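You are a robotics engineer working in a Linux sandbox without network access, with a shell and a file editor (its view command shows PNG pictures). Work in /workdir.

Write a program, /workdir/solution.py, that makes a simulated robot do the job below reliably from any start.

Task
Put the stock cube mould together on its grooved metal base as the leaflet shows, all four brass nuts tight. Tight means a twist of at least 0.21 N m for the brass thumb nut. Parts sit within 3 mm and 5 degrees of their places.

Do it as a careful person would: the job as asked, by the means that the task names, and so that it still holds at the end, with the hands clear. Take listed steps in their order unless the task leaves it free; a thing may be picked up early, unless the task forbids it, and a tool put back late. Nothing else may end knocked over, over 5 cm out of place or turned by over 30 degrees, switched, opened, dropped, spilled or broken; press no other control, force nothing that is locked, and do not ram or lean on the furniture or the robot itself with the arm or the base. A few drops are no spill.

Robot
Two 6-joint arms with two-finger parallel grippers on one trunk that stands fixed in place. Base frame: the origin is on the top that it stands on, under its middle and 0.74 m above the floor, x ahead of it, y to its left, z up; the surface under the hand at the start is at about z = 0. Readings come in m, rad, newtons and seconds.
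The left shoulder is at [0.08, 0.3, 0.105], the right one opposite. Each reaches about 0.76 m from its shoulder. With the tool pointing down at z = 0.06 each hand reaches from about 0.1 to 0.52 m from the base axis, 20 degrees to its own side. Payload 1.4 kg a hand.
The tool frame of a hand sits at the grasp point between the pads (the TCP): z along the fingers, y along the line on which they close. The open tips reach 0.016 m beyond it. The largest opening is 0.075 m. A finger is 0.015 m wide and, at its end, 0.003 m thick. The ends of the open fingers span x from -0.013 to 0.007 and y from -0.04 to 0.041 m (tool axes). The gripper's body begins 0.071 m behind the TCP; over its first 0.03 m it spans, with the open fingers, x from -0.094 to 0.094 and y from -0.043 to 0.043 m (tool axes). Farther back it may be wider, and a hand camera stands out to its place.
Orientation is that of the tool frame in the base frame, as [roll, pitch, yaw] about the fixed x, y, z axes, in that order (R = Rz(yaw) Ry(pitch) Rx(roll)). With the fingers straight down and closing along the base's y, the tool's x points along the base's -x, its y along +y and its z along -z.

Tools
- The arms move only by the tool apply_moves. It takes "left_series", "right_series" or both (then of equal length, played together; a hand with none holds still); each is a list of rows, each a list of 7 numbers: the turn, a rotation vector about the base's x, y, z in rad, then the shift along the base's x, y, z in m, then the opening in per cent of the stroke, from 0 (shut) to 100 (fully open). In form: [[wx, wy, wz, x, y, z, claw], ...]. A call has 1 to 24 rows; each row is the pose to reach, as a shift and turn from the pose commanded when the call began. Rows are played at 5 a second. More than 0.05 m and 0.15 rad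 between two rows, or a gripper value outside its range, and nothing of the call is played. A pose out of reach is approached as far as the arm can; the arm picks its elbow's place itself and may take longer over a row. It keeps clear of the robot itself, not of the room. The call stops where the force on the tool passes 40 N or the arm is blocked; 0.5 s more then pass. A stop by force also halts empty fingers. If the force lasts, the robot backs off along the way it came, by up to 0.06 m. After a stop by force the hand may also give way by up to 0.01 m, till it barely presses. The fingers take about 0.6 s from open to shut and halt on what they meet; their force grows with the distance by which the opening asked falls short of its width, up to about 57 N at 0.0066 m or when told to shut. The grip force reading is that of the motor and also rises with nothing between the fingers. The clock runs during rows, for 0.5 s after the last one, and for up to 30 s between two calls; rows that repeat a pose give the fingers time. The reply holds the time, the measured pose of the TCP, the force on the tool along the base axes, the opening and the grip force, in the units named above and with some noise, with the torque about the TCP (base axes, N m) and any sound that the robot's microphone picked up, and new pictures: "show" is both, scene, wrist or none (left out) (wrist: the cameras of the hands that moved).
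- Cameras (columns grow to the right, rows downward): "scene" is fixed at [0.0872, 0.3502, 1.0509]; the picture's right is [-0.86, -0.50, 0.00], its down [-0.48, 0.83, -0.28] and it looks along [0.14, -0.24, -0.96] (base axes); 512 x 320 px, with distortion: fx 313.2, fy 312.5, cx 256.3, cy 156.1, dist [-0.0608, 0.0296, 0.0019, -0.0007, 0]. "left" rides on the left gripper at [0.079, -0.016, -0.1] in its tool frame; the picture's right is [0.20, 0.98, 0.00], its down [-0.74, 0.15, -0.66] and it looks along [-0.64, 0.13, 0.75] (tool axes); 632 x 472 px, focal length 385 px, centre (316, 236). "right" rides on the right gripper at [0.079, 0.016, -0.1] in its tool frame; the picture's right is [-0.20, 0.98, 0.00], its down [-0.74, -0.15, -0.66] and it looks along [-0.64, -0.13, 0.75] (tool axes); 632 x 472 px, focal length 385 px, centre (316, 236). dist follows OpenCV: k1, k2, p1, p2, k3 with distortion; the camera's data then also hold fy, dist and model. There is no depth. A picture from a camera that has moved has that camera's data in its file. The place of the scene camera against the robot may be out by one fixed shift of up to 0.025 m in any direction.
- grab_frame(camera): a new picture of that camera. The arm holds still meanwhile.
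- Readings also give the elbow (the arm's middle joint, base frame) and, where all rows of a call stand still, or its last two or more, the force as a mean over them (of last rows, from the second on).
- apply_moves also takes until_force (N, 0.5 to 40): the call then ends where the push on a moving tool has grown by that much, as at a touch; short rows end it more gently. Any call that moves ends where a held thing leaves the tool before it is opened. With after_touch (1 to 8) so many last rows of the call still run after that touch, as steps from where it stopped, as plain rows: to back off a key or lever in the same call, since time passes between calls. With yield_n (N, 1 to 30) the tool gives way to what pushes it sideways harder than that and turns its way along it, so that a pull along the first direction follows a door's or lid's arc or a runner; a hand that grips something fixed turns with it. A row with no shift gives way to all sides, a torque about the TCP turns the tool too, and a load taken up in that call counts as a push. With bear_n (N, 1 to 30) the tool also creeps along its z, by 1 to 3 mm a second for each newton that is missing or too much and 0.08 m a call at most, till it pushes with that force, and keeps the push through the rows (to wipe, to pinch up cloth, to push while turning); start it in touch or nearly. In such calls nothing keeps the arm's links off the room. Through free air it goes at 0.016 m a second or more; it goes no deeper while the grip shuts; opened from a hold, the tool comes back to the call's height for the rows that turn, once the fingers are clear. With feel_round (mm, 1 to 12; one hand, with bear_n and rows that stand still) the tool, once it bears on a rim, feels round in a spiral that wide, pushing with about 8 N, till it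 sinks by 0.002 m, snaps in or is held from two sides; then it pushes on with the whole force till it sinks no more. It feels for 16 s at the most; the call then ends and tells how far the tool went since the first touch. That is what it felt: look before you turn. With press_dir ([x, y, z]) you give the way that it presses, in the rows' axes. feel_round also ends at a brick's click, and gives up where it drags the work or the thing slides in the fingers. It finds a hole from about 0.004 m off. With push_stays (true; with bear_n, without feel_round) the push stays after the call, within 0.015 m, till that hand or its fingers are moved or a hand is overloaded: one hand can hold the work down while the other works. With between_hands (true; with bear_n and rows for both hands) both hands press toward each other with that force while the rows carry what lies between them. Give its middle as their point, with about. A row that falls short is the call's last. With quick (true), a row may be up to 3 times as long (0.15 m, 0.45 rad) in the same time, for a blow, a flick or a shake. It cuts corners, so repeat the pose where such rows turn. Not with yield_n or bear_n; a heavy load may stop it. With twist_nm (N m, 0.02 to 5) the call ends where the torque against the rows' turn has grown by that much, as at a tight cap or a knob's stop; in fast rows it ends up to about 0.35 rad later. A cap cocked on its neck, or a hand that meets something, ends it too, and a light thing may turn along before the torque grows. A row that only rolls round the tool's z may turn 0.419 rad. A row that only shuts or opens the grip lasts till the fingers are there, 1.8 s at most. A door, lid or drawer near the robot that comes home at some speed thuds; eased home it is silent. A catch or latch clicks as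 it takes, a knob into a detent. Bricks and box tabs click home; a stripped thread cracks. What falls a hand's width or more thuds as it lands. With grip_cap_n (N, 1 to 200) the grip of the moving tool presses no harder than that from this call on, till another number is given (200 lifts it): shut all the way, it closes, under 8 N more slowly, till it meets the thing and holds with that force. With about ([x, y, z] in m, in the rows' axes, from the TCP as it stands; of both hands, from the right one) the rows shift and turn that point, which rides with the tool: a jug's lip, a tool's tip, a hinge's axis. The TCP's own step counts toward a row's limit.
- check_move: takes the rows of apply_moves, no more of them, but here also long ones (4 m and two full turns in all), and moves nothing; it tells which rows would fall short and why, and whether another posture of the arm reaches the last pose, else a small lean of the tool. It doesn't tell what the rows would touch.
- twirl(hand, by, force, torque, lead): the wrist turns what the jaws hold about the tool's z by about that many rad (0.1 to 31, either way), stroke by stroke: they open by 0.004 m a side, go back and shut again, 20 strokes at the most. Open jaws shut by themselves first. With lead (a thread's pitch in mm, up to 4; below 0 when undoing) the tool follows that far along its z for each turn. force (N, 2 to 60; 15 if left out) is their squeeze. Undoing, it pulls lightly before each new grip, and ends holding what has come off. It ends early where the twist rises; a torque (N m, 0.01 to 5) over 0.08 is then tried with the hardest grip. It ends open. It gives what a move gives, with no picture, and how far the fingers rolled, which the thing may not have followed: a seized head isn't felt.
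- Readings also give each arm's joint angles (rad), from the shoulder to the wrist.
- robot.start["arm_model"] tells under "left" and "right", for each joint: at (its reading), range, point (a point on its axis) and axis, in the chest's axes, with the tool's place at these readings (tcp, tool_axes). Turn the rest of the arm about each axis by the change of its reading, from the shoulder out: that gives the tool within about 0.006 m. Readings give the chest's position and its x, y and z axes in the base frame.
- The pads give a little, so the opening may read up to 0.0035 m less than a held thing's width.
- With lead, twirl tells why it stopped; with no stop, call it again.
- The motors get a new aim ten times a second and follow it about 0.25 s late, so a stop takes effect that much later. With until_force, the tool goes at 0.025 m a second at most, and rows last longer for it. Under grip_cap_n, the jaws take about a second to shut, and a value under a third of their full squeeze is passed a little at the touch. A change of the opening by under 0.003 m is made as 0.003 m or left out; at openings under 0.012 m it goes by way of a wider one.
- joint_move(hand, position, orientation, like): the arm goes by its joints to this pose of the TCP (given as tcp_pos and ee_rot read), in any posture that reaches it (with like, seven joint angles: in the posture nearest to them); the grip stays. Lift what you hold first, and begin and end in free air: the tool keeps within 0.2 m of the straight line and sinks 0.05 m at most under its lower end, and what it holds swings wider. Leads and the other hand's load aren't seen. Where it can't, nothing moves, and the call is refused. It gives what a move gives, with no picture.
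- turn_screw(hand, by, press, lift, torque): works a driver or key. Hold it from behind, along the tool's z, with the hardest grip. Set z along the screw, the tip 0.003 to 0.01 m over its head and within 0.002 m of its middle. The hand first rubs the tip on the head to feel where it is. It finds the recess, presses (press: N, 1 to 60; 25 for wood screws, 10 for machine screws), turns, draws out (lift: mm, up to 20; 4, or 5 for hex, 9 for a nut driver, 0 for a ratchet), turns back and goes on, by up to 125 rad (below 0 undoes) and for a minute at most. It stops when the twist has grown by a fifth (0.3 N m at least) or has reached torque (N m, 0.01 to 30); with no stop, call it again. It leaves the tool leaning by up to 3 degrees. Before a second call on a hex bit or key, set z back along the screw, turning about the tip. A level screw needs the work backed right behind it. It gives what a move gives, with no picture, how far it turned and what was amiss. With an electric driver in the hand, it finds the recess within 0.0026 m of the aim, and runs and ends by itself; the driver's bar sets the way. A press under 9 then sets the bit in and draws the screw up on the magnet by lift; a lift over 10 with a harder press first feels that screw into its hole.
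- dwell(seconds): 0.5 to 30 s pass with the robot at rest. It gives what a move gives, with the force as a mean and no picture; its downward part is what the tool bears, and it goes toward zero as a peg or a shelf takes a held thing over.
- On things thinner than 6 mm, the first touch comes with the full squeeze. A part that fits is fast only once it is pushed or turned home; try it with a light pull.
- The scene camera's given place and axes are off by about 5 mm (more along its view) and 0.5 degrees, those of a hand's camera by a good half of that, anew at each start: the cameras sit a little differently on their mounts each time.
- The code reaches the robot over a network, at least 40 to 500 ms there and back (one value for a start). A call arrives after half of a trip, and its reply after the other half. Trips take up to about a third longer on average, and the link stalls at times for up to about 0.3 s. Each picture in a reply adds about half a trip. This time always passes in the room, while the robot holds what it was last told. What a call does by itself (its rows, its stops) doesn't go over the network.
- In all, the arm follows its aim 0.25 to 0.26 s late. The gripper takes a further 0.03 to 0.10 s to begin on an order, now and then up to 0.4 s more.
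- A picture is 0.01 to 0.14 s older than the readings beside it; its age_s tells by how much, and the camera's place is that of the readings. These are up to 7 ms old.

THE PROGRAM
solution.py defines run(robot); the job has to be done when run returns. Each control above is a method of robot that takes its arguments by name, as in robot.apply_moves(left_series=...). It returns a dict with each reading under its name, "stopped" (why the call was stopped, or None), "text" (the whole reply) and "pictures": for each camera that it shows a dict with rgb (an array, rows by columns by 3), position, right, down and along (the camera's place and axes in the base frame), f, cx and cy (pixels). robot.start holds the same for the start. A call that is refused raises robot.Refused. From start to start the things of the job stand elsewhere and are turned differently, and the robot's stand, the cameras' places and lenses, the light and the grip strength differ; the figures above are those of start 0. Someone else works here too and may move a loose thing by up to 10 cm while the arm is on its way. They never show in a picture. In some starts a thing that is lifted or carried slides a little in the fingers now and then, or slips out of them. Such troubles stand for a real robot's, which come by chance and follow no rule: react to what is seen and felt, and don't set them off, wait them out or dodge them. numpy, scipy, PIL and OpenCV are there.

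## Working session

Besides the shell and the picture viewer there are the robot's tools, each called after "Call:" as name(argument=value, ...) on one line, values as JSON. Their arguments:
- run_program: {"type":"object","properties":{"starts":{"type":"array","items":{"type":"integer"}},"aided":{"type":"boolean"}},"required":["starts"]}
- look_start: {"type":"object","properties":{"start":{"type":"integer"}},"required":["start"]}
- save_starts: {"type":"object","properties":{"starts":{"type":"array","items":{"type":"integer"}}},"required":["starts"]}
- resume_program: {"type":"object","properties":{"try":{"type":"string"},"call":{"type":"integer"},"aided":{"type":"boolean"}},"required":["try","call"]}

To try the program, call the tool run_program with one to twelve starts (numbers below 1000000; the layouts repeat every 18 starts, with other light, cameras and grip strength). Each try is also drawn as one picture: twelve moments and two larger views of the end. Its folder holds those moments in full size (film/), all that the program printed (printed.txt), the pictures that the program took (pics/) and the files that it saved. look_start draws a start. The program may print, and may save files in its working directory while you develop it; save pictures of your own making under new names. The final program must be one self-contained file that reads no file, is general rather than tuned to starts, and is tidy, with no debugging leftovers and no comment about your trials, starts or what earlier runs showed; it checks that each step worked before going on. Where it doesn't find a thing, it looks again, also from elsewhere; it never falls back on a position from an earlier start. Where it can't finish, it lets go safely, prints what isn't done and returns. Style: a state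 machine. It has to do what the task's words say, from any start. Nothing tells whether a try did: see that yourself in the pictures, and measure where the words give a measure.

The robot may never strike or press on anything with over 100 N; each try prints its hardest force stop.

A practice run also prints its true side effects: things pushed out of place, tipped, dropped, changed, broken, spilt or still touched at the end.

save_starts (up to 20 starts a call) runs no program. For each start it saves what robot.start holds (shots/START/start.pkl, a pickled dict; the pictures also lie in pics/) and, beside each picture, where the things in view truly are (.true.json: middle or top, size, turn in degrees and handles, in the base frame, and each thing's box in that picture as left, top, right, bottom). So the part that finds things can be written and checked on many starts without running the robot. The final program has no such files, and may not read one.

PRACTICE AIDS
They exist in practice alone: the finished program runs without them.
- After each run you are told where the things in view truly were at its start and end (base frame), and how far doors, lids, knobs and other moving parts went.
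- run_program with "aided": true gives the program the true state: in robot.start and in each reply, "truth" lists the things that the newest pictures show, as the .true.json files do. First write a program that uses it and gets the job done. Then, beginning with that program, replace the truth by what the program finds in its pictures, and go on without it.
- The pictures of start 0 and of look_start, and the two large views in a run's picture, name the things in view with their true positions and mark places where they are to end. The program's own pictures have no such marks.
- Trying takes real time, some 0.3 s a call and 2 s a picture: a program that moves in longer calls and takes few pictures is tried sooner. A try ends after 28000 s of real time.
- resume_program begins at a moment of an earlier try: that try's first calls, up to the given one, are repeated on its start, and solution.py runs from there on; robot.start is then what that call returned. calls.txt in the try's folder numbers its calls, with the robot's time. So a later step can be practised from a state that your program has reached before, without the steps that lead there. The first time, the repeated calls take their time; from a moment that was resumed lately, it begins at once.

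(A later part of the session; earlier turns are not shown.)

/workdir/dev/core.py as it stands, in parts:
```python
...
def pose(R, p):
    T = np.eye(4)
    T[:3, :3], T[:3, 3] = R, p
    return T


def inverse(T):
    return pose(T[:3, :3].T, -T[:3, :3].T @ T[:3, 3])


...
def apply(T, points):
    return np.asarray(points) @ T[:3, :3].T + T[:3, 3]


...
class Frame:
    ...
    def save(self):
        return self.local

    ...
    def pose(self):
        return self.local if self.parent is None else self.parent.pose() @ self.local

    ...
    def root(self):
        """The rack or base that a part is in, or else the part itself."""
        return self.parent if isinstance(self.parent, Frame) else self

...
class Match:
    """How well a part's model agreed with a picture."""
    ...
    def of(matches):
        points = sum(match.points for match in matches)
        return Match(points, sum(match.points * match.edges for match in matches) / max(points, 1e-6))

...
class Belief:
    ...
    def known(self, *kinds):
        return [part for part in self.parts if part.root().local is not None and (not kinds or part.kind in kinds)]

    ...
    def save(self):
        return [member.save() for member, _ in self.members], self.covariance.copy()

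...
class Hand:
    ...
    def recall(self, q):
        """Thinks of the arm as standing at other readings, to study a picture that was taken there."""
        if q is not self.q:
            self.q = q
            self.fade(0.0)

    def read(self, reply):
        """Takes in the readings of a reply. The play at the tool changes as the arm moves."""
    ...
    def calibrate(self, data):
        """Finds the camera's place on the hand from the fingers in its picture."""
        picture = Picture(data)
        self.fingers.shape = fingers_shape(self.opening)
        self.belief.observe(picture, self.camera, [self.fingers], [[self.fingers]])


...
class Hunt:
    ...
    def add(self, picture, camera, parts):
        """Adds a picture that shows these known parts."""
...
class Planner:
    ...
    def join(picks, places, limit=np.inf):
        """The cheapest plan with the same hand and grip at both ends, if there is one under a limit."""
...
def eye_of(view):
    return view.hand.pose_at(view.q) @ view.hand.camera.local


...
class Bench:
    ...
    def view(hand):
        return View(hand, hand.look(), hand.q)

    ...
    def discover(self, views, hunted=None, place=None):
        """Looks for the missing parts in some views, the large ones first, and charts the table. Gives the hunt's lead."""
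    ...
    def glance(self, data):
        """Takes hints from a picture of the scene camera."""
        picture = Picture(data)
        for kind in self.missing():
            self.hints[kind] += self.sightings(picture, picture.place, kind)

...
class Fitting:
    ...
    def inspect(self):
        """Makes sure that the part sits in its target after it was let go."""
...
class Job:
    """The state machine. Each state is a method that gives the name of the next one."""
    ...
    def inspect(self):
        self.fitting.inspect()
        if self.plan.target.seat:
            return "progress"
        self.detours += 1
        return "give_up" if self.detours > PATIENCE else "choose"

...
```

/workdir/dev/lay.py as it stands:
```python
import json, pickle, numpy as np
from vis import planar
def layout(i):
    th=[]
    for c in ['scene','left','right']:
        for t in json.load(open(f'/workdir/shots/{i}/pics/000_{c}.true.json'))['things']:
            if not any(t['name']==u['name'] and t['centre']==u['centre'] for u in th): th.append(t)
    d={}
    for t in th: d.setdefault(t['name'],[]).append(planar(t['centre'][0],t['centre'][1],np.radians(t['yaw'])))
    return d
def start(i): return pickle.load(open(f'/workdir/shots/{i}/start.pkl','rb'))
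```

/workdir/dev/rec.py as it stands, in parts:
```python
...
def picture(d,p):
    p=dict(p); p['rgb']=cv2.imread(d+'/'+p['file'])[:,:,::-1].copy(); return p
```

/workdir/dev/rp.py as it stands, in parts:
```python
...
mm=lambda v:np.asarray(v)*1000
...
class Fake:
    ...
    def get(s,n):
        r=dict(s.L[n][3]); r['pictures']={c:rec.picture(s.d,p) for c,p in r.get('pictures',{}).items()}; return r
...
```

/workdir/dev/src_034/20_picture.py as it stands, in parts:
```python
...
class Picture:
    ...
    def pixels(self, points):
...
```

```bash
cd /workdir && cat src/40_arm.py
```

```text
# ----------------------------------------------------------------------------------------------
# The arms: kinematics, their errors, and the moves that the robot is asked for
# ----------------------------------------------------------------------------------------------

JOINTS = [0, 1, 3, 4, 5, 6]
STROKE = 0.075
FLIP = np.diag([-1.0, 1.0, -1.0])
# For each joint: how far its command must lead to overcome friction, its backlash (rad), its spring (N m / rad).
DEAD_BAND = np.array([0.006, 0.0115, 0.0095, 0.0105, 0.01, 0.0065])
BACKLASH = np.array([0.0023, 0.0, 0.0, 0.0007, 0.002, 0.0007])
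STIFFNESS = np.array([90.0, 95.0, 95.0, 10.0, 11.0, 10.0])
# How far the readings may be off: by offsets of the joints, by the sag of four of them, and by play at the tool.
OFFSETS, SAGS, PLAY = (0.01, 0.012, 0.02, 0.05, 0.04, 0.06), (0.028, 0.03, 0.04, 0.03), spread(0.0012, 0.004)
PARKED = 1.35
# The robot as the left arm meets it, in rods (two ends and a radius): the mast and its foot, two plates, two shoulders.
RODS = np.array([(0, 0, 0.1, -0.18, 0, 0.5, 0.018), (0, 0, -0.01, 0, 0, 0, 0.064),
                 (0.06, 0.229, 0, 0.06, 0.371, 0, 0.056), (0.06, -0.229, 0, 0.06, -0.371, 0, 0.056),
                 (0.06, 0.3, 0, 0.06, 0.3, 0.13, 0.043), (0.06, -0.3, 0, 0.06, -0.3, 0.37, 0.055)])
AMPLE = 0.04


def row_between(A, B, claw):
    return [*turn_of(B[:3, :3] @ A[:3, :3].T).tolist(), *(B[:3, 3] - A[:3, 3]).tolist(), float(claw)]


class Chain:
    """A turning base, three pitch joints in one plane, a sideways wrist and a roll."""

    def __init__(self, start, side):
        model = start["arm_model"][side]
        q, self.range = np.array(model["at"])[JOINTS], np.array(model["range"])[JOINTS]
        point, axis = np.array(model["point"])[JOINTS] + start["chest position"], np.array(model["axis"])[JOINTS]
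        self.foot = point[0] * (1, 1, 0)
        self.sign = np.sign(axis[0, 2])
        outward = np.cross(axis[1], EZ)
        wrist = point[4] + axis[4] * (axis[4] @ (point[5] - point[4]))
        plane = np.array([[(p - self.foot) @ outward, p[2]] for p in (point[1], point[2], point[3], wrist)])
        links = np.diff(plane, axis=0)
        self.shoulder, self.lengths = plane[0], np.linalg.norm(links, axis=1)
        self.bends = wrap(np.arctan2(links[:, 0], links[:, 1]) - np.cumsum(q[1:4]))
        self.reach = np.array(model["tool_axes"]) @ (np.array(model["tcp"]) + start["chest position"] - wrist)

    def forward(self, q):
        """The tool's pose, and a point on and the direction of each joint's axis."""
        heading = turn(EZ * self.sign * q[0])
        angles = np.cumsum(q[1:4]) + self.bends
        plane = np.cumsum(np.r_[[self.shoulder], np.c_[np.sin(angles), np.cos(angles)] * self.lengths[:, None]], 0)
        points = self.foot + plane[:, :1] * heading[:, 0] + plane[:, 1:] * EZ
        pitched = heading @ turn(EY * (q[1:4].sum() - np.pi))
        leaned = pitched @ turn(-EX * self.sign * (q[4] - np.pi / 2))
        R = leaned @ turn(-EZ * self.sign * q[5]) @ FLIP
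        axes = np.array([EZ * self.sign, *[heading[:, 1]] * 3, -self.sign * pitched[:, 0], -self.sign * leaned[:, 2]])
        return pose(R, points[3] + R @ self.reach), np.r_[[self.foot], points, points[3:]], axes

    def tool(self, q):
        return self.forward(q)[0]

    def slopes(self, q):
        """The shift and turn of the tool (base axes) that each joint makes."""
        T, points, axes = self.forward(q)
        return np.c_[np.cross(axes, T[:3, 3] - points), axes].T

    def solve(self, T):
        """The joint angles for a tool pose; out of reach, the elbow comes out straight."""
        wrist = T[:3, 3] - T[:3, :3] @ self.reach - self.foot
        heading = np.arctan2(wrist[1], wrist[0])
        R = turn(-EZ * heading) @ T[:3, :3] @ FLIP
        pitch, lean, roll = np.arctan2(R[0, 2], R[2, 2]), -np.arcsin(np.clip(R[1, 2], -1, 1)), np.arctan2(R[1, 0], R[1, 1])
        last = pitch + np.pi + self.bends[2]
        span = np.array([np.hypot(wrist[0], wrist[1]), wrist[2]]) - self.shoulder
        span -= self.lengths[2] * np.array([np.sin(last), np.cos(last)])
        upper, lower = self.lengths[:2]
        cosine = (span @ span - upper ** 2 - lower ** 2) / (2 * upper * lower)
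        elbow = np.arccos(np.clip(cosine, -1, 1))
        first = np.arctan2(span[0], span[1]) - np.arctan2(lower * np.sin(elbow), upper + lower * np.cos(elbow))
        q1 = first - self.bends[0]
        q2 = first + elbow - self.bends[1] - q1
        return np.array([self.sign * heading, q1, q2, pitch + np.pi - q1 - q2, np.pi / 2 - self.sign * lean, -self.sign * roll])

    def room(self, q):
        """The least angle that any joint has left, with a straight elbow counted as a limit."""
        return min((q - self.range[:, 0]).min(), (self.range[:, 1] - q).min(), (q[2] + self.bends[1] - self.bends[0] - 0.3) / 2)


class Hand:
    """One arm: where its tool truly is, as far as the filter knows, and how to send it somewhere."""

    def __init__(self, robot, belief, side):
        self.robot, self.belief, self.side = robot, belief, side
        self.chain = Chain(robot.start, side)
        self.outward = 1 if side == "left" else -1
        # Joint offsets (6), the stand's pose (6), sag of four joints (4), passing play at the tool (6).
        self.errors = np.zeros(22)
        self.states = belief.enrol(self, 22)
        self.play_states = slice(self.states.stop - 6, self.states.stop)
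        self.q, self.slack, self.friction = None, np.zeros(6), np.ones(6)
        self.held = self.grip = self.picture = None
        self.read(robot.start)
        self.command, self.claw = self.motors, 100.0
        # The offsets come to some degrees, yet the tool's point is read to some millimetres: the stand makes up for them.
        deviations = np.diag(np.r_[OFFSETS, spread(0.003, 0.015), SAGS, PLAY])
        deviations[6:9] -= self.chain.slopes(self.q)[:3] @ deviations[:6]
        belief.covariance[self.states, self.states] = deviations @ deviations.T
        self.camera = Frame(belief)
        self.camera.put(self, inverse(self.reading) @ Picture(robot.start["pictures"][side]).place, spread(0.0025, 0.004))
        self.fingers = Frame(belief)
        self.fingers.put(self, np.eye(4), spread(0.0001, 0.001))

    def nudge(self, change):
        self.errors = self.errors + change

    def save(self):
        return self.errors.copy()

    def restore(self, errors):
        self.errors = errors.copy()

    def loosen(self, deviation):
        self.belief.covariance[self.play_states, self.play_states] += np.diag(deviation ** 2)

    def levers(self, q):
        """For joints 1 to 4, about how hard the arm's weight turns them."""
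        T, points, axes = self.chain.forward(q)
        weight = (points[4] + T[:3, 3]) / 2
        return np.cross(weight - points[1:5], axes[1:5])[:, 2] - (0.3, 0.2, 0, 0)

    def bent(self, q):
        return q + self.errors[:6] + np.r_[0, self.errors[12:16] * self.levers(q), 0]

    def stand(self):
        foot = pose(np.eye(3), self.chain.foot)
        return foot @ step(self.errors[6:12]) @ inverse(foot)

    def pose_at(self, q):
        return self.stand() @ self.chain.tool(self.bent(q)) @ step(self.errors[16:])

    def pose(self):
        return self.pose_at(self.q)

    def sensitivity(self):
        _, points, axes = self.chain.forward(self.bent(self.q))
        joints = adjoint(self.stand()) @ np.c_[np.cross(points, axes), axes].T
        twists = np.zeros((6, STATES))
        twists[:, self.states] = np.c_[joints, adjoint(pose(np.eye(3), self.chain.foot)),
                                       joints[:, 1:5] * self.levers(self.q), adjoint(self.pose())]
        return twists

    def solve(self, T):
        """The joint readings at which the tool truly is at T, and the room that the joints have there."""
        bent = self.chain.solve(inverse(self.stand()) @ T @ inverse(step(self.errors[16:])))
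        q = 2 * bent - self.bent(bent - self.errors[:6]) - self.errors[:6]
        return q, self.chain.room(q)

    def fade(self, kept):
        """Keeps only a share of what is known about the play at the tool."""
        play, covariance = self.play_states, self.belief.covariance
        self.errors[16:] *= kept
        covariance[play, :] *= kept
        covariance[:, play] *= kept
        covariance[play, play] += np.diag((1 - kept ** 2) * PLAY ** 2)

    def recall(self, q):
        """Thinks of the arm as standing at other readings, to study a picture that was taken there."""
        if q is not self.q:
            self.q = q
            self.fade(0.0)

    def read(self, reply):
        """Takes in the readings of a reply. The play at the tool changes as the arm moves."""
        side = self.side
        reading = pose(Rotation.from_euler("xyz", reply[side + "_ee_rot"]).as_matrix(), reply[side + "_tcp_pos"])
        self.motors = (self.chain.solve(reading) + np.array(reply[side + "_joint angles"])[JOINTS]) / 2
        if self.q is None:
            self.q = self.motors
        else:
            self.q = np.clip(self.q, self.motors - BACKLASH, self.motors + BACKLASH)
            moved = twist_of(inverse(self.reading) @ reading)
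            self.fade(np.exp(-np.linalg.norm(moved[:3]) / 0.04 - np.linalg.norm(moved[3:]) / 0.3 - 0.15))
        self.reading, self.opening = reading, reply[side + "_opening"]
        self.force, self.torque = np.array(reply[side + "_force"]), np.array(reply[side + "_ft_torque"])

    def play(self, changes, claws=None, touch=False, speed=1.0, **options):
        """Plays changes of the joint commands, in as many rows as they need."""
        start, command = self.q, self.command
        limits = self.chain.range + (0.012, -0.012)
        changes = [np.clip(command + change, *limits.T) - command for change in changes]
        rows = [(command, self.chain.tool(command), self.claw)]
        for change, claw in zip(changes, claws or [self.claw] * len(changes)):
            before = rows[-1]
            for count in itertools.count(1):
                postures = np.linspace(before[0], command + change, count + 1)[1:]
                poses = [before[1], *map(self.chain.tool, postures)]
                gaps = np.array([twist_of(inverse(A) @ B) for A, B in zip(poses, poses[1:])])
                if max(np.linalg.norm(gaps[:, :3], axis=1).max() / 0.047, np.linalg.norm(gaps[:, 3:], axis=1).max() / 0.14,
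                       np.abs(postures[0] - before[0]).max() / 0.2) < speed:
                    break
            rows += [(q, T, claw) for q, T in zip(postures, poses[1:])]
        if np.abs(rows[-1][0] - rows[-2][0]).max() > 0.06:
            rows.append(rows[-1])
        if speed > 1:
            options["quick"] = True
        while len(rows) > 1:
            series = [row_between(rows[0][1], T, claw) for _, T, claw in rows[1:25]]
            reply = self.robot.apply_moves(**{self.side + "_series": series}, **options)
            self.read(reply)
            rows = rows[len(series):]
            self.command, _, self.claw = rows[0]
            short = next((why for what, why in reply.items() if "out of reach" in what), None)
            if reply["stopped"] or short:
                ends = np.where(self.motors < self.chain.range.mean(1), *self.chain.range.T)
                self.command = np.where(np.abs(ends - self.motors) < 0.03, ends, self.motors) if short else self.motors
                self.slack = self.command - self.motors
                raise (Setback if reply["stopped"] else OutOfReach)(f"{self.side} arm: {reply['stopped'] or short}")
        self.note_slack(start, changes, touch)
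        if not touch and np.abs(self.command - self.q - self.slack).max() > 0.035 and np.linalg.norm(self.force) > 12:
            self.slack = self.command - self.q
            self.relax()
            raise Setback(f"the {self.side} arm has met something")

    def note_slack(self, start, changes, touch):
        """Keeps track of how far each command now leads its joint, and learns the dead bands."""
        steps = np.diff([np.zeros(6), *changes], axis=0)
        last = np.zeros(6)
        for one in steps:
            last = np.where(one * last >= 0, last + one, np.where(np.abs(one) > 0.002, one, last))
        way, band, steady = np.sign(last), self.dead_band(self.q), np.abs(changes[-1] - last) < 0.002
        driven = ((np.abs(last) > 2.3 * band) | steady & ((self.q - start) * way > 0.003)) & (not touch)
        self.q = np.where(driven, self.motors - way * BACKLASH, self.q)
        grown = changes[-1] - (self.q - start)
        if np.abs(changes[-1]).max() < 0.4 and (np.abs(self.slack) < 1.5 * band).all():
            turned = driven & steady & (self.slack * way < -0.85 * band)
            self.friction += 0.15 * turned * (np.clip(self.friction * np.abs(grown) / band / 2, 0.4, 2.2) - self.friction)
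        self.slack = self.slack + grown
        if not touch:
            self.slack = np.where(driven, way * band, np.clip(self.slack, -1.4 * band, 1.4 * band))

    def dead_band(self, q):
        """How far each command has to lead before its joint moves; the shoulder sticks more at long reach."""
        return DEAD_BAND * self.friction * (1, 1 + 1.8 * self.levers(q)[0], 1, 1, 1, 1)

    def follow(self, path, claws=None, pushes=None, **options):
        """Goes through these joint readings; each command leads by what the joint's friction swallows.

        With pushes (a force at the tool for each row, base axes) it also leads by what the springs give.
        """
        changes, before, band = [], self.q, self.dead_band(path[-1])
        slack = np.clip(self.slack, -band, band)
        for k, q in enumerate(path):
            way = q - before
            slack = np.where(np.abs(way) > 0.0015, np.sign(way) * band, slack)
            spring = 0.0 if pushes is None else pushes[k] @ self.chain.slopes(q)[:3] / STIFFNESS
            changes.append(q - self.q + slack + spring - self.slack)
            before = np.where(np.abs(way) > 0.0015, q, before)
        self.play(changes, claws, **options)

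    def relax(self):
        """Takes back whatever push the arm has built up."""
        self.follow([self.q], touch=True)

    def trace(self, poses, **options):
        self.follow([self.posture(T) for T in poses], **options)

    def posture(self, T):
        """The joint readings for a pose; the tool leans outward or inward about its point if only that reaches it."""
        out = (T[:3, 3] - self.chain.foot) * (1, 1, 0)
        axis = np.cross(out, EZ) / np.linalg.norm(out)
        for lean in sorted(np.arange(45, -30 if np.linalg.norm(out) < 0.25 else -1, -1) * 0.02, key=abs):
            q, _ = self.solve(pose(turn(axis * lean) @ T[:3, :3], T[:3, 3]))
            roll = np.clip(q[5], *(self.chain.range[5] + (0.035, -0.035)))
            if abs(roll - q[5]) < 0.15 and self.chain.room(np.r_[q[:5], roll]) > 0.03:
                return np.r_[q[:5], roll]
        raise OutOfReach(f"the {self.side} arm can't reach {T[:3, 3].round(3)}")

    def leeway(self, q):
        """About how far the gripper, its camera and the forearm are from where the robot would halt them, to spare itself."""
        T, joints, _ = self.chain.forward(q)
        mirror = np.array([1, self.outward, 1])
        balls = np.r_[apply(T, mirror * [(-0.033, 0, -0.069), (0.085, -0.02, -0.117)]), np.linspace(*joints[2:4], 7)] * mirror
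        rods = np.r_[RODS, [[*joints[1] * mirror, *joints[2] * mirror, 0.035]]]
        along, off = rods[:, 3:6] - rods[:, :3], balls[:, None] - rods[:, :3]
        share = np.clip((off * along).sum(2) / (along ** 2).sum(1), 0, 1)
        gaps = np.linalg.norm(off - share[..., None] * along, axis=2) - rods[:, 6]
        return min(gaps[0].min() - 0.071, gaps[1].min() - 0.025, gaps[2:, 0].min() - 0.042)

    def exits(self, T, height):
        """Poses at a height over T from which to swing away. Near the robot they also lie to the side, the roomiest first."""
        if min(self.leeway(self.solve(raised(T, z))[0]) for z in (height / 2, height)) > AMPLE:
            return [raised(T, height)]
        options = []
        for distance, angle in [(0, 0), *itertools.product((0.03, 0.06, 0.1), np.linspace(-1.6, 1.6, 5))]:
            shift = turn(EZ * angle) @ (distance, 0, height)
            with contextlib.suppress(OutOfReach):
                leeways = np.array([self.leeway(self.posture(shifted(T, share * shift))) for share in (1, 0.6, 0.3)])
                options.append((np.exp(-leeways / 0.02).sum() + 10 * distance, shifted(T, shift)))
        return [over for _, over in sorted(options, key=lambda option: option[0])[:3]]

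    def barred(self, path, since=0):
        """Whether the robot says that it would halt the arm on a way through some joint readings, from one of them on."""
        if min(map(self.leeway, path)) > AMPLE:
            return False
        commands = path + np.sign(np.diff([self.q, *path], axis=0)) * self.dead_band(path[-1])
        here, stride = self.chain.tool(self.command), 1 + (len(path) - 1) // 24
        series = [row_between(here, self.chain.tool(q), self.claw) for q in commands[::-stride][::-1]]
        text = self.robot.check_move(**{self.side + "_series": series})["text"]
        return any(f"row {row + 1}: the arm would meet the robot's body" in text for row in range(since, len(series)))

    def can_work_at(self, T):
        """Whether the robot would let the hand come down to a pose, from straight ahead, and move a little there."""
        stops = [raised(T, 0.06), raised(T, 0.03), *(shifted(T, 0.003 * (side - EZ)) for side in (EX, EY, -EX, -EY))]
        for over in self.exits(stops[0], 0.04):
            last = [self.posture(stop) for stop in (over, *stops)]
            ahead = np.r_[0, last[0][1:]]
            if not self.barred([*np.linspace(self.q, ahead, 7)[1:], *np.linspace(ahead, last[0], 7)[1:], *last[1:]], 6):
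                return True
        return False

    def line(self, goal, pace=0.03):
        """Poses along the straight way from here to a goal."""
        here = self.pose()
        shift, spin = goal[:3, 3] - here[:3, 3], turn_of(goal[:3, :3] @ here[:3, :3].T)
        count = int(max(np.linalg.norm(shift) / pace, np.linalg.norm(spin) / 0.13)) + 1
        return [pose(turn(spin * k / count) @ here[:3, :3], here[:3, 3] + shift * k / count) for k in range(1, count + 1)]

    def go(self, goal, pace=0.025, **options):
        self.trace(self.line(goal, pace), **options)

    def points(self, opening=None):
        return gripper_points(self.claw * STROKE / 100 if opening is None else opening, self.camera.local[:3, 3])

    def loaded_points(self):
        if self.held is None:
            return self.points()
        return np.r_[self.points(self.opening), apply(self.held.local, self.held.shape.outline())]

    def miss(self, goal):
        """Shift and turn (base axes) that are still missing to a pose."""
        here = self.pose()
        return np.r_[goal[:3, 3] - here[:3, 3], turn_of(goal[:3, :3] @ here[:3, :3].T)]

    def settle(self, goal, side=0.001, height=0.0015, lean=0.015, yaw=0.008, tries=3):
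        """Corrects the pose until it is within these bounds of the goal; gives the number of moves made."""
        goal, bounds = self.pose_at(self.posture(goal)), np.array([side, side, height, lean, lean, yaw])
        for done in range(tries):
            miss = self.miss(goal)
            if (np.abs(miss) < bounds).all():
                return done
            slopes = self.chain.slopes(self.q) / bounds[:, None]
            options, leads = [], self.slack / self.dead_band(self.q)
            for moving in itertools.product((False, True), repeat=6):
                change = np.zeros(6)
                if any(moving):
                    change[list(moving)] = np.linalg.lstsq(slopes[:, list(moving)], miss / bounds, rcond=None)[0]
                reverses = np.abs(np.sign(change) - leads) * moving
                cost = np.sum((miss / bounds - slopes @ change) ** 2) + 0.15 * sum(moving) + 0.1 * reverses.sum()
                options.append((cost, change))
            change = min(options, key=lambda option: option[0])[1]
            if not change.any():
                return done
            self.follow([np.clip(self.q + change, *self.chain.range.T)])
        return tries

    def stance(self, heading, radius=0.14, spin=0.0):
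        """A pose high over the table, at a heading counted from straight ahead toward the arm's own side."""
        heading *= self.outward
        return tool_down(self.chain.foot + (radius * np.cos(heading), radius * np.sin(heading), 0.15), heading + spin)

    def parked(self):
        return raised(self.stance(PARKED, 0.22), 0.06)

    def heading_to(self, T):
        return np.arctan2(T[1, 3] - self.chain.foot[1], T[0, 3] - self.chain.foot[0])

    def open_to(self, width, rows=1, **options):
        claw = float(np.clip(100 * width / STROKE, 0, 100))
        self.play([np.zeros(6)] * rows, [claw] * rows, touch=True, **options)

    def look(self):
        """A new picture of the hand's camera, with the gripper taken out of it."""
        reply = self.robot.apply_moves(**{self.side + "_series": [[0.0] * 6 + [self.claw]]}, show="wrist")
        before = self.q
        self.read(reply)
        self.slack = self.slack - (self.q - before)
        picture = self.picture = Picture(reply["pictures"][self.side])
        picture.free[int(0.82 * picture.height):] = 0
        for hull in finger_hulls(self.opening):
            picture.block(apply(inverse(self.camera.local), hull), 5)
        return picture

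    def calibrate(self, data):
        """Finds the camera's place on the hand from the fingers in its picture."""
        picture = Picture(data)
        self.fingers.shape = fingers_shape(self.opening)
        self.belief.observe(picture, self.camera, [self.fingers], [[self.fingers]])
```

```bash
cd /workdir && cat dev/sv.py; echo ------; cat dev/sv2.py; echo -----; cat dev/build.py; ls runs | tail -60; du -sh runs
```

```text
from rp import *
import sys,time
from lay import layout
names={'base':'mould base','lid':'mould lid','bar':'clamp bar','nut':'brass thumb nut','long slat':'long slat','cross slat':'cross slat'}
def survey(run):
    F=Fake('/workdir/runs/'+run,0); j=Job(F); b=j.bench; views=[]; tr={}
    for h in b.hands: h.calibrate(F.start['pictures'][h.side])
    b.glance(F.start['pictures']['scene'])
    for n in range(0,60):
        if n not in F.L or len(views)==14: break
        e=F.L[n]
        for t in e[3].get('truth') or []: tr.setdefault(t['name'],set()).add(tuple(t['centre'][:2]))
        if n==0 or e[1]!='apply_moves': continue
        h=b.hands['right_series' in e[2]]; F.n=n-1
        if e[2].get('show'): views.append(b.view(h))
        else: h.read(e[3])
    b.discover(views); return j,tr
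if __name__=='__main__':
  for run in sys.argv[1:]:
    t=time.time(); j,tr=survey(run); b=j.bench
    e={k:[round(1000*min(np.linalg.norm(p.pose()[:2,3]-c) for c in tr[v])) for p in b.belief.known(k)] for k,v in names.items()}
    print(run,f'{time.time()-t:.0f}s',e,b.missing(),[(k,[mm(T[:2,3]).tolist() for m,T in sorted(b.hints[k],key=lambda h:-h[0]) if not b.taken(T)][:2]) for k in b.missing()])
    for o in [j,j.bench,*j.bench.hands]: o.robot=None
    for h in b.hands: h.reply=None
    pickle.dump(j,open(f'/tmp/sv_{run}.pkl','wb'))
------
from rp import *
import sys,time,glob,os
for run in sys.argv[1:]:
    cks=sorted(int(os.path.basename(f)[:4]) for f in glob.glob(f'/workdir/runs/{run}/ck/*.pkl'))
    for n in (cks[1],cks[-1]):
        j=pickle.load(open(f'/workdir/runs/{run}/ck/{n:04d}.pkl','rb'))
        for h in j.bench.hands:
            print(run,n,h.side[0],'off',mm(h.errors[:6]).round(),'stand',mm(h.errors[6:12]).round(),'sag',mm(h.errors[12:16]).round())
-----
import glob,sys
src=''.join(open(f).read() for f in sorted(glob.glob('/workdir/src/*.py')))
open('/workdir/dev/core.py','w').write(src)
028_start223
028_start224
028_start226
028_start232
028_start233
029_start306
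029_start307
029_start310
029_start311
029_start312
029_start313
029_start314
029_start316
029_start319
029_start321
029_start322
029_start323
030_start319
030_start8
031_start306
031_start309
031_start314
031_start315
031_start316
031_start319
032_start362
032_start364
032_start365
032_start366
032_start367
032_start368
032_start369
032_start370
032_start371
032_start372
032_start373
032_start376
033_start365
034_start398
034_start400
034_start401
034_start402
034_start403
034_start404
034_start406
034_start407
034_start409
034_start411
034_start412
034_start413
035_start197
035_start316
035_start370
035_start411
035_start414
035_start415
035_start417
035_start423
035_start426
035_start428
22G	runs
```

```bash
cd /workdir && python3 dev/build.py && cat dev/rp.py && cd dev && OMP_NUM_THREADS=1 python3 sv.py 035_start411 && python3 sv2.py 035_start411 035_start414 && df -h /workdir
```

```text
"""Offline replay: feeds the logged replies of a run to a checkpointed job."""
from dv import *
import core, pickle, rec
np.set_printoptions(precision=1,suppress=True,linewidth=200)
mm=lambda v:np.asarray(v)*1000
class Halt(Exception): pass
class Fake:
    class Refused(Exception): pass
    def __init__(s,d,n):
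        s.d=d; s.L={e[0]:e for e in rec.load(d) if e[1]!='note'}; s.n=n; s.start=s.get(0); s.halt=10**9
    def get(s,n):
        r=dict(s.L[n][3]); r['pictures']={c:rec.picture(s.d,p) for c,p in r.get('pictures',{}).items()}; return r
    def __getattr__(s,name):
        def call(**kw):
            if s.n>=s.halt: raise Halt()
            shows=lambda n:bool(s.L[n][3].get('pictures'))
            if 'show' in kw:
                while not shows(s.n+1): s.n+=1
            elif name=='apply_moves' and shows(s.n+1): return s.get(s.n)
            s.n+=1; return s.get(s.n)
        return call
def job(run,n):
    d='/workdir/runs/'+run; r=Fake(d,n)
    if n==0: return Job(r)
    j=pickle.load(open(f'{d}/ck/{n:04d}.pkl','rb'))
    for o in [j,j.bench,*j.bench.hands]: o.robot=r
    for h in j.bench.hands: h.reply=r.get(n)
    return fix(j)
def fix(j):
    for p in j.bench.belief.parts: p.shape=SHAPES[p.kind]
    for p in j.bench.belief.parts+[f for h in j.bench.hands for f in (h.camera,h.fingers)]:
        if getattr(p,'pivot',None) is None: p.pivot=np.eye(4)
    for h in j.bench.hands:
        if not hasattr(h,'command'): h.command=h.q+h.slack
        if h.held: h.grip=next((g for g in GRIPS[h.held.kind]+SIDE_GRIPS[h.held.kind] if np.allclose(g.tool,h.grip.tool)),h.grip)
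    return j
def until_observe(j,n):
    """Runs the job up to the observation of call n; gives its arguments."""
    o=Belief.observe; got=[]
    def f(s,*a,**k):
        if j.robot.n>=n: got.append(a); raise Halt()
        return o(s,*a,**k)
    Belief.observe=f
    try: j.run()
    except Halt: pass
    Belief.observe=o
    return got[0]
035_start411 20s {'base': [11], 'lid': [27], 'bar': [13, 17], 'nut': [17, 5, 19, 15], 'long slat': [6, 6, 4, 4], 'cross slat': []} ['cross rack'] [('cross rack', [[482.0, 409.99999999999994], [474.0, 409.99999999999994]])]
035_start411 48 l off [ 14.   4.   4.  -4.  58. -61.] stand [ -1.  -7.   0.  -5. -12. -22.] sag [ 3.  6.  7. -0.]
035_start411 48 r off [ 13.   6. -12. -55. -22.  89.] stand [-17. -12.   6. -23.  19.  29.] sag [12. -3. -2. -0.]
035_start411 1137 l off [ 16.   5.  -4.   3.  64. -53.] stand [ -2.  -6.  -2.  -5. -11. -27.] sag [23. 20. 32. 48.]
035_start411 1137 r off [ 19.  -2.  -0. -60. -23. 101.] stand [-16. -15.   7. -22.  22.  39.] sag [24.  2. 20. 15.]
035_start414 48 l off [  1.   0.   8.  -0.  -5. -34.] stand [  2.   0.  -0.  -0. -13.   0.] sag [ 3.  9. 14.  0.]
035_start414 48 r off [ -2.   8.  -7. -70.  -8.  39.] stand [-19.  -1.   6.  -6.   8.   4.] sag [-3. -1.  1.  0.]
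035_start414 699 l off [  2.   9.  12.  -2. -10. -41.] stand [  1.   1.   1.   2. -17.   4.] sag [28. 15. 30. 36.]
035_start414 699 r off [ -8.  13.   9. -88. -12.  35.] stand [-20.   1.   8.  -8.  -7.   1.] sag [ 0. 44. 50. 11.]
Filesystem      Size  Used Avail Use% Mounted on
/dev/vda        252G   25G   57G  31% /
```

```bash
cd /workdir/dev && cat > sv3.py <<'EOF'
from rp import *
import sys,time,inspect
from sv import names
names=dict(names); 
def survey(run,verbose=True):
    F=Fake('/workdir/runs/'+run,0); j=Job(F); b=j.bench; views=[]; tr={}
    for h in b.hands: h.calibrate(F.start['pictures'][h.side])
    b.glance(F.start['pictures']['scene'])
    for n in range(0,60):
        if n not in F.L or len(views)==14: break
        e=F.L[n]
        for t in e[3].get('truth') or []: tr.setdefault(t['name'],set()).add(tuple(t['centre'][:2]))
        if n==0 or e[1]!='apply_moves': continue
        h=b.hands['right_series' in e[2]]; F.n=n-1
        if e[2].get('show'): views.append(b.view(h))
        else: h.read(e[3])
    return j,tr,views
def errs(b,tr):
    return {k:[round(1000*min(np.linalg.norm(p.pose()[:2,3]-c) for c in tr[v])) for p in b.belief.known(k)][:4 if not k.endswith('slat') else 1] for k,v in names.items() if b.belief.known(k)}
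if __name__=='__main__':
    j,tr,views=survey(sys.argv[1]); b=j.bench
    print({k:[mm(c).round().tolist() for c in v][:4] for k,v in tr.items()})
    L=Belief.learn; O=Belief.observe
    def learn(s,picture,camera,parts):
        m=L(s,picture,camera,parts)
        if inspect.stack()[1].function=='observe':
            k=[i for i,v in enumerate(views) if v.picture is picture]
            g={}
            for p,x in m.items(): g.setdefault(p.root(),[]).append(x)
            print('    learn',k,' '.join(f'{p.kind}:{Match.of(x).points:.0f}/{Match.of(x).edges:.2f}' for p,x in g.items() if Match.of(x).points>0))
        return m
    def observe(s,*a,**k):
        r=O(s,*a,**k)
        print(inspect.stack()[1].function,'OK' if r else 'no',errs(b,tr), mm(b.hands[1].errors[:12]).round())
        return r
    Belief.learn=learn; Belief.observe=observe
    b.discover(views)
EOF
OMP_NUM_THREADS=1 python3 sv3.py 035_start411
```

```text
{'mould base': [[368.0, 110.0]], 'long slat': [[231.0, 359.0], [260.0, 367.0], [288.0, 376.0], [317.0, 384.0]], 'cross slat': [[474.0, 395.0], [481.0, 364.0], [488.0, 333.0], [460.0, 457.0]], 'mould lid': [[461.0, -136.0]], 'clamp bar': [[349.0, -125.0], [302.0, -150.0]], 'brass thumb nut': [[243.0, -235.0], [244.0, -44.0], [508.0, 89.0], [173.0, 5.0]], 'slat holder': [[274.0, 371.0], [477.0, 380.0]], 'handle post': [[193.0, -590.0]], 'leaflet': [[644.0, 16.0]], 'peg board': [[163.0, -590.0]], 'thumb knob': [[133.0, -590.0]], 'pepper shaker': [[196.0, -672.0]], 'sesame oil cruet': [[123.0, -672.0]]}
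    learn [1] base:438/0.89
confirm OK {'base': [11]} [0. 0. 0. 0. 0. 0. 0. 0. 0. 0. 0. 0.]
    learn [0] base:298/0.86
review OK {'base': [4]} [0. 0. 0. 0. 0. 0. 0. 0. 0. 0. 0. 0.]
    learn [1] base:438/0.89
review OK {'base': [4]} [0. 0. 0. 0. 0. 0. 0. 0. 0. 0. 0. 0.]
    learn [2] base:376/0.90
review OK {'base': [2]} [0. 0. 0. 0. 0. 0. 0. 0. 0. 0. 0. 0.]
    learn [3] base:123/0.91
review OK {'base': [1]} [0. 0. 0. 0. 0. 0. 0. 0. 0. 0. 0. 0.]
    learn [4] 
review no {'base': [1]} [0. 0. 0. 0. 0. 0. 0. 0. 0. 0. 0. 0.]
    learn [9] lid:153/0.72
    learn [9] lid:155/0.74
confirm OK {'base': [1], 'lid': [32]} [  1.  -1.  -5. -26.   4.  -0.  -8.   0.   0.   0.  -6.   0.]
    learn [8] lid:80/0.63
    learn [8] lid:81/0.69
review OK {'base': [1], 'lid': [31]} [  1.   1.  -5. -38. -17.  15. -11.  -4.   1. -11.  -2.   1.]
    learn [9] lid:154/0.74
    learn [9] lid:154/0.75
review OK {'base': [1], 'lid': [31]} [  1.   2.  -5. -39. -16.  16. -11.  -4.   2. -11.  -3.   1.]
    learn [10] lid:50/0.71
    learn [10] lid:51/0.72
review OK {'base': [1], 'lid': [30]} [  1.   3.  -6. -45. -15.  25. -13.  -4.   2. -14.   1.   2.]
    learn [4] base:1/0.78 long rack:936/0.90
confirm OK {'base': [0], 'lid': [30], 'long slat': [3]} [  1.   3.  -6. -45. -15.  25. -13.  -4.   2. -14.   1.   2.]
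    learn [1] base:437/0.89 long rack:353/0.91
review OK {'base': [0], 'lid': [30], 'long slat': [3]} [  1.   3.  -6. -45. -15.  25. -13.  -4.   2. -14.   1.   2.]
    learn [2] base:375/0.90 long rack:766/0.90
review OK {'base': [0], 'lid': [30], 'long slat': [3]} [  1.   3.  -6. -45. -15.  25. -13.  -4.   2. -14.   1.   2.]
    learn [3] base:122/0.90 long rack:993/0.89
review OK {'base': [0], 'lid': [30], 'long slat': [3]} [  1.   3.  -6. -45. -15.  25. -13.  -4.   2. -14.   1.   2.]
    learn [4] base:0/0.40 long rack:937/0.90
review OK {'base': [0], 'lid': [30], 'long slat': [3]} [  1.   3.  -6. -45. -15.  25. -13.  -4.   2. -14.   1.   2.]
    learn [5] long rack:508/0.90
review OK {'base': [0], 'lid': [30], 'long slat': [3]} [  1.   3.  -6. -45. -15.  25. -13.  -4.   2. -14.   1.   2.]
    learn [7] lid:60/0.67
    learn [7] lid:62/0.77
review OK {'base': [0], 'lid': [32], 'long slat': [3]} [  2.   0.  -7. -46. -28.  25. -13.  -7.   2. -24.   4.   1.]
    learn [8] lid:80/0.64
    learn [8] lid:80/0.72
review OK {'base': [0], 'lid': [32], 'long slat': [3]} [  2.   1.  -7. -48. -30.  22. -14.  -7.   2. -24.   6.   1.]
    learn [8] lid:80/0.72 bar:190/0.74
    learn [8] lid:80/0.72 bar:190/0.75
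confirm OK {'base': [0], 'lid': [32], 'bar': [14], 'long slat': [3]} [  2.   3.  -7. -49. -30.  23. -14.  -7.   3. -23.   7.   3.]
    learn [8] lid:79/0.73 bar:190/0.75 bar:138/0.81
confirm OK {'base': [0], 'lid': [32], 'bar': [14, 19], 'long slat': [3]} [  2.   4.  -7. -49. -30.  24. -14.  -7.   4. -22.   7.   3.]
    learn [0] base:297/0.87 long rack:19/0.90 bar:140/0.51 bar:53/0.61
    learn [0] base:296/0.87 long rack:19/0.90 bar:136/0.57 bar:59/0.57
review OK {'base': [10], 'lid': [27], 'bar': [11, 15], 'long slat': [6]} [ -2.   5.  -7. -50. -29.  31. -13.  -5.   4. -21.   9.  -1.]
    learn [1] base:437/0.89 long rack:352/0.91 bar:126/0.55
review OK {'base': [10], 'lid': [27], 'bar': [11, 15], 'long slat': [6]} [ -3.   4.  -7. -50. -29.  31. -13.  -5.   4. -21.   9.  -1.]
    learn [2] base:375/0.90 long rack:766/0.90
review OK {'base': [10], 'lid': [27], 'bar': [11, 15], 'long slat': [6]} [ -3.   4.  -7. -50. -29.  31. -13.  -5.   4. -21.   9.  -1.]
    learn [3] base:123/0.90 long rack:993/0.89
review OK {'base': [10], 'lid': [27], 'bar': [11, 15], 'long slat': [6]} [ -3.   4.  -7. -50. -29.  31. -13.  -5.   4. -21.   9.  -1.]
    learn [4] base:0/0.47 long rack:937/0.90
review OK {'base': [10], 'lid': [27], 'bar': [11, 15], 'long slat': [6]} [ -3.   4.  -7. -50. -29.  31. -13.  -5.   4. -21.   9.  -1.]
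    learn [5] long rack:506/0.89
review OK {'base': [10], 'lid': [27], 'bar': [11, 15], 'long slat': [6]} [ -3.   4.  -7. -50. -29.  31. -13.  -5.   4. -21.   9.  -1.]
    learn [6] long rack:189/0.91
review OK {'base': [10], 'lid': [27], 'bar': [11, 15], 'long slat': [6]} [ -3.   4.  -7. -50. -29.  31. -13.  -5.   4. -21.   9.  -1.]
    learn [7] lid:65/0.70 bar:97/0.93 bar:88/0.86
review OK {'base': [9], 'lid': [26], 'bar': [11, 14], 'long slat': [5]} [ -1.   7.  -6. -57. -30.  44. -15.  -6.   6. -24.  10.   4.]
    learn [8] base:267/0.34 lid:79/0.66 bar:189/0.75 bar:137/0.83
    learn [8] base:267/0.33 lid:79/0.71 bar:190/0.77 bar:138/0.82
review OK {'base': [9], 'lid': [26], 'bar': [11, 15], 'long slat': [5]} [  0.   9.  -7. -58. -29.  45. -15.  -6.   6. -24.  11.   5.]
    learn [9] lid:154/0.67 bar:176/0.65 bar:122/0.75
    learn [9] lid:154/0.64 bar:175/0.71 bar:122/0.78
review OK {'base': [10], 'lid': [26], 'bar': [11, 15], 'long slat': [5]} [  3.  10.  -8. -62. -27.  52. -17.  -8.   7. -24.  14.   9.]
    learn [10] lid:57/0.28 bar:130/0.65 bar:126/0.75
    learn [10] lid:56/0.36 bar:130/0.83 bar:124/0.74
review OK {'base': [10], 'lid': [26], 'bar': [12, 15], 'long slat': [6]} [  5.   9.  -9. -61. -25.  60. -17.  -8.   6. -25.  16.  13.]
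    learn [11] bar:55/0.66
    learn [11] bar:56/0.81
review OK {'base': [10], 'lid': [27], 'bar': [12, 16], 'long slat': [6]} [  5.   9.  -9. -61. -26.  64. -17.  -9.   6. -26.  16.  14.]
    learn [12] 
review no {'base': [10], 'lid': [27], 'bar': [12, 16], 'long slat': [6]} [  5.   9.  -9. -61. -26.  64. -17.  -9.   6. -26.  16.  14.]
    learn [9] lid:154/0.69 bar:175/0.72 bar:121/0.75 nut:86/0.84
confirm OK {'base': [10], 'lid': [27], 'bar': [12, 16], 'nut': [16], 'long slat': [6]} [  6.  10.  -9. -63. -26.  65. -17.  -9.   7. -26.  16.  15.]
    learn [9] lid:154/0.70 bar:174/0.73 bar:121/0.76 nut:86/0.83 nut:84/0.88
confirm OK {'base': [10], 'lid': [27], 'bar': [12, 16], 'nut': [16, 5], 'long slat': [6]} [  6.  10.  -9. -63. -26.  66. -18.  -9.   7. -26.  16.  15.]
    learn [7] lid:67/0.72 bar:104/0.94 bar:95/0.89 nut:64/0.82 nut:86/0.81 nut:85/0.83
confirm OK {'base': [11], 'lid': [27], 'bar': [13, 16], 'nut': [16, 5, 18], 'long slat': [6]} [ 10.   7. -11. -56. -24.  84. -17. -11.   6. -24.  17.  25.]
    learn [0] base:298/0.87 long rack:19/0.92 bar:141/0.47 nut:86/0.44 nut:85/0.40 nut:86/0.87
confirm OK {'base': [11], 'lid': [27], 'bar': [13, 17], 'nut': [17, 5, 19, 14], 'long slat': [6]} [ 11.   7. -11. -56. -24.  84. -17. -11.   6. -24.  17.  26.]
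    learn [0] base:298/0.87 long rack:18/0.93 bar:141/0.50 nut:86/0.47 nut:85/0.38
    learn [0] base:295/0.85 long rack:18/0.94 bar:142/0.52 nut:86/0.51 nut:85/0.40
review OK {'base': [11], 'lid': [27], 'bar': [13, 17], 'nut': [17, 5, 19, 14], 'long slat': [6]} [ 11.   7. -11. -56. -24.  84. -17. -11.   6. -24.  17.  26.]
    learn [2] base:375/0.90 long rack:766/0.89 nut:86/0.91
review OK {'base': [11], 'lid': [27], 'bar': [13, 17], 'nut': [17, 5, 19, 14], 'long slat': [6]} [ 11.   7. -11. -56. -24.  84. -17. -11.   6. -24.  17.  26.]
    learn [7] lid:67/0.72 bar:104/0.93 bar:95/0.89 nut:64/0.83 nut:86/0.85 nut:85/0.83
review OK {'base': [11], 'lid': [27], 'bar': [13, 17], 'nut': [17, 5, 19, 14], 'long slat': [6]} [ 11.   6. -12. -55. -24.  84. -16. -12.   6. -23.  18.  27.]
    learn [8] lid:83/0.51 bar:189/0.75 bar:135/0.72 nut:85/0.82 nut:85/0.88 nut:64/0.83
    learn [8] lid:82/0.53 bar:189/0.75 bar:135/0.74 nut:85/0.83 nut:85/0.89 nut:64/0.84
review OK {'base': [11], 'lid': [27], 'bar': [13, 17], 'nut': [17, 5, 19, 14], 'long slat': [6]} [ 12.   5. -12. -54. -24.  85. -16. -12.   6. -22.  18.  27.]
    learn [9] lid:154/0.71 bar:175/0.74 bar:121/0.75 nut:86/0.85 nut:84/0.86
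    learn [9] lid:154/0.71 bar:176/0.75 bar:121/0.76 nut:86/0.84 nut:84/0.87
review OK {'base': [11], 'lid': [28], 'bar': [13, 17], 'nut': [17, 5, 19, 15], 'long slat': [6]} [ 12.   6. -11. -55. -23.  87. -17. -12.   6. -23.  18.  28.]
    learn [10] lid:56/0.47 bar:128/0.86 bar:124/0.73 nut:85/0.87
    learn [10] lid:54/0.69 bar:129/0.83 bar:123/0.76 nut:84/0.91
review OK {'base': [11], 'lid': [27], 'bar': [13, 17], 'nut': [17, 5, 19, 15], 'long slat': [6]} [ 13.   6. -12. -55. -22.  89. -17. -12.   6. -23.  19.  30.]
```

```bash
cd /workdir/dev && cat dv.py | head -60; cat > sv4.py <<'EOF'
from sv3 import *
j,tr,views=survey(sys.argv[1]); b=j.bench
b.discover(views)
ims=[]
for k in map(int,sys.argv[2:]):
    v=views[k]; v.hand.recall(v.q)
    print(k, mm(eye_of(v)[:3,3]))
    im=v.picture.rgb.copy() if hasattr(v.picture,'rgb') else None
    E=inverse(eye_of(v))
    for p in b.belief.known():
        pts=apply(E@p.pose(),p.shape.edges[:,:3]); pts=pts[pts[:,2]>0.02]
        for u in v.picture.pixels(pts):
            if 0<=u[0]<632 and 0<=u[1]<472: im[int(u[1]),int(u[0])]=(255,0,0)
    ims.append(im)
from PIL import Image
Image.fromarray(np.vstack([np.hstack(ims[i:i+2]) for i in range(0,len(ims),2)])).save('/tmp/sv4.png')
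EOF
sed -n 1,60p ../src/20_picture.py
```

```text
"""development drawing"""
from core import *
def overlay(belief,picture,camera,parts,gain=1.5,scale=2):
    im=np.clip(picture.rgb[:,:,::-1].astype('f')*gain,0,255).astype(np.uint8)
    im[picture.free==0]=(im[picture.free==0]*0.7+np.array([40,0,0])).astype('uint8')
    im=cv2.resize(im,None,fx=scale,fy=scale,interpolation=cv2.INTER_CUBIC)
    if parts:
        f=Fit(belief,picture,camera,parts,np.zeros(STATES)); P,_=f.placed(np.array(f.seen))
        for p in picture.pixels(P):
            if picture.lookup(picture.free,p[None])[0]: cv2.circle(im,tuple((((p+.5)*scale-.5)*16).astype(int)),int(9*scale),(0,0,255),-1,cv2.LINE_AA,4)
    return im
def sheet(ims,cols,out,scale=1.0):
    ims=[cv2.resize(i,None,fx=scale,fy=scale,interpolation=cv2.INTER_AREA) for i in ims]
    h=max(i.shape[0] for i in ims); w=max(i.shape[1] for i in ims)
    ims=[cv2.copyMakeBorder(i,0,h-i.shape[0],0,w-i.shape[1],0) for i in ims]
    while len(ims)%cols: ims.append(ims[0]*0)
    cv2.imwrite(out,np.vstack([np.hstack(ims[r:r+cols]) for r in range(0,len(ims),cols)]))
def from_truth(belief,things,dev=(0.001,0.01)):
    names={'mould base':'base','mould lid':'lid','clamp bar':'bar','brass thumb nut':'nut'}; d={}
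    for t in things: d.setdefault(t['name'],[]).append(flat(t['centre'][0],t['centre'][1],0,np.radians(t['yaw'])))
    out={}
    for n,k in names.items():
        for T in d.get(n,[]):
            p=belief.part(k); p.put(None,T,lying(*dev)); out.setdefault(k,[]).append(p)
    for n in ('long','cross'):
        Ts=d[n+' slat']; T=Ts[0].copy(); T[:3,3]=np.mean([t[:3,3] for t in Ts],0)
        r=belief.part(n+' rack'); r.put(None,T,lying(*dev)); out[r.kind]=[r]
        for y in r.shape.slots:
            p=belief.part(n+' slat'); p.put(r,flat(0,y,RACK_FLOOR),spread((.0005,.0003,.0001),(.015,.001,.002))); out.setdefault(p.kind,[]).append(p)
    return out
def plot(x,y,title='',w=420,h=300,line=False):
    x,y=np.asarray(x,float),np.asarray(y,float); im=np.full((h,w,3),255,np.uint8)
    X=lambda v:(40+(v-x.min())/(np.ptp(x)+1e-9)*(w-50)); Y=lambda v:(h-20-(v-y.min())/(np.ptp(y)+1e-9)*(h-45))
    cv2.line(im,(int(X(0)),0),(int(X(0)),h),(200,200,200)); cv2.line(im,(0,int(Y(0))),(w,int(Y(0))),(200,200,200))
    P=np.c_[X(x),Y(y)].astype(np.int32)
    if line: cv2.polylines(im,[P],False,(0,150,0))
    for p in P: cv2.circle(im,tuple(map(int,p)),2,(200,0,0),-1)
    for t,p in ((title,(60,14)),(f'{y.max():.3g}',(0,28)),(f'{y.min():.3g}',(0,h-20)),(f'{x.min():.3g}',(40,h-4)),(f'{x.max():.3g}',(w-45,h-4))): cv2.putText(im,t,p,0,.42,(0,0,0))
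    return im


# ----------------------------------------------------------------------------------------------
# Pictures: projection, edges and colours
# ----------------------------------------------------------------------------------------------

# Colours as log(red / green) and log(blue / green), with their spread.
COLOURS = {TABLE: (-0.18, 0.19, 0.07), GREY: (0.0, 0.0, 0.06), GREEN: (-0.50, -0.35, 0.16), WOOD: (0.26, -0.36, 0.13),
           ORANGE: (0.52, -0.92, 0.20), BRASS: (0.20, -0.78, 0.17)}


class Picture:
    def __init__(self, data):
        self.rgb = np.ascontiguousarray(data["rgb"])
        self.height, self.width = self.rgb.shape[:2]
        self.focal = np.array([data["f"], data.get("fy", data["f"])], float)
        self.centre = np.array([data["cx"], data["cy"]], float) - 0.5
        self.dist = None if data.get("dist") is None else np.array(data["dist"], float)
        self.place = pose(orthonormal(np.array([data["right"], data["down"], data["along"]], float).T), data["position"])
        self.log = np.log(cv2.GaussianBlur(self.rgb.astype(np.float32), (0, 0), 0.7) + 12)
        self.free = np.ones((self.height, self.width), np.uint8)
        self._colours = self._edge_maps = None

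    def pixels(self, points):
        xy = points[..., :2] / np.maximum(points[..., 2:], 1e-3)
        if self.dist is not None:
            k1, k2, p1, p2, k3 = self.dist[:5]
            x, y = xy[..., 0], xy[..., 1]
            r = np.minimum(x * x + y * y, 2.0)
            scale = 1 + r * (k1 + r * (k2 + r * k3))
            xy = np.stack([x * scale + 2 * p1 * x * y + p2 * (r + 2 * x * x),
                           y * scale + p1 * (r + 2 * y * y) + 2 * p2 * x * y], -1)
        return xy * self.focal + self.centre

    def lookup(self, image, pixels, outside=0):
        """Values of an image at these pixels."""
        u, v = np.clip(pixels[..., 0], -9, 9999).round().astype(int), np.clip(pixels[..., 1], -9, 9999).round().astype(int)
        inside = (u >= 2) & (v >= 2) & (u < self.width - 2) & (v < self.height - 2)
        values = image[v * inside, u * inside]
        return np.where(inside.reshape(inside.shape + (1,) * (image.ndim - 2)), values, outside)

    def block(self, points, margin):
        """Takes the outline of these points (camera axes) out of the picture."""
        hull = cv2.convexHull(np.clip(self.pixels(points), -3000, 3000).astype(np.int32))
        cv2.fillConvexPoly(self.free, hull, 0)
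        cv2.polylines(self.free, [hull], True, 0, 2 * margin)

    def project(self, points, directions):
        """Pixels of edge points (camera axes), the edges' normals there, and how little they are foreshortened."""
        pixels = self.pixels(points)
        along = self.pixels(points + 1e-4 * directions) - pixels
        length = np.linalg.norm(along, axis=1) + 1e-12
        return pixels, np.c_[-along[:, 1], along[:, 0]] / length[:, None], length * points[:, 2] / self.focal[0] / 1e-4

    def contrast(self, pixels, normals, reach):
        """How fast the picture changes across each model edge, at offsets half a pixel apart."""
        across = np.arange(-reach - 1, reach + 1.01, 0.5)
        line = (pixels[:, None] + across[None, :, None] * normals[:, None]).astype(np.float32)
        along = np.c_[normals[:, 1], -normals[:, 0]].astype(np.float32)[:, None]
        profile = sum(cv2.remap(self.log, line + shift * along, None, cv2.INTER_LINEAR, borderMode=cv2.BORDER_REPLICATE)
```

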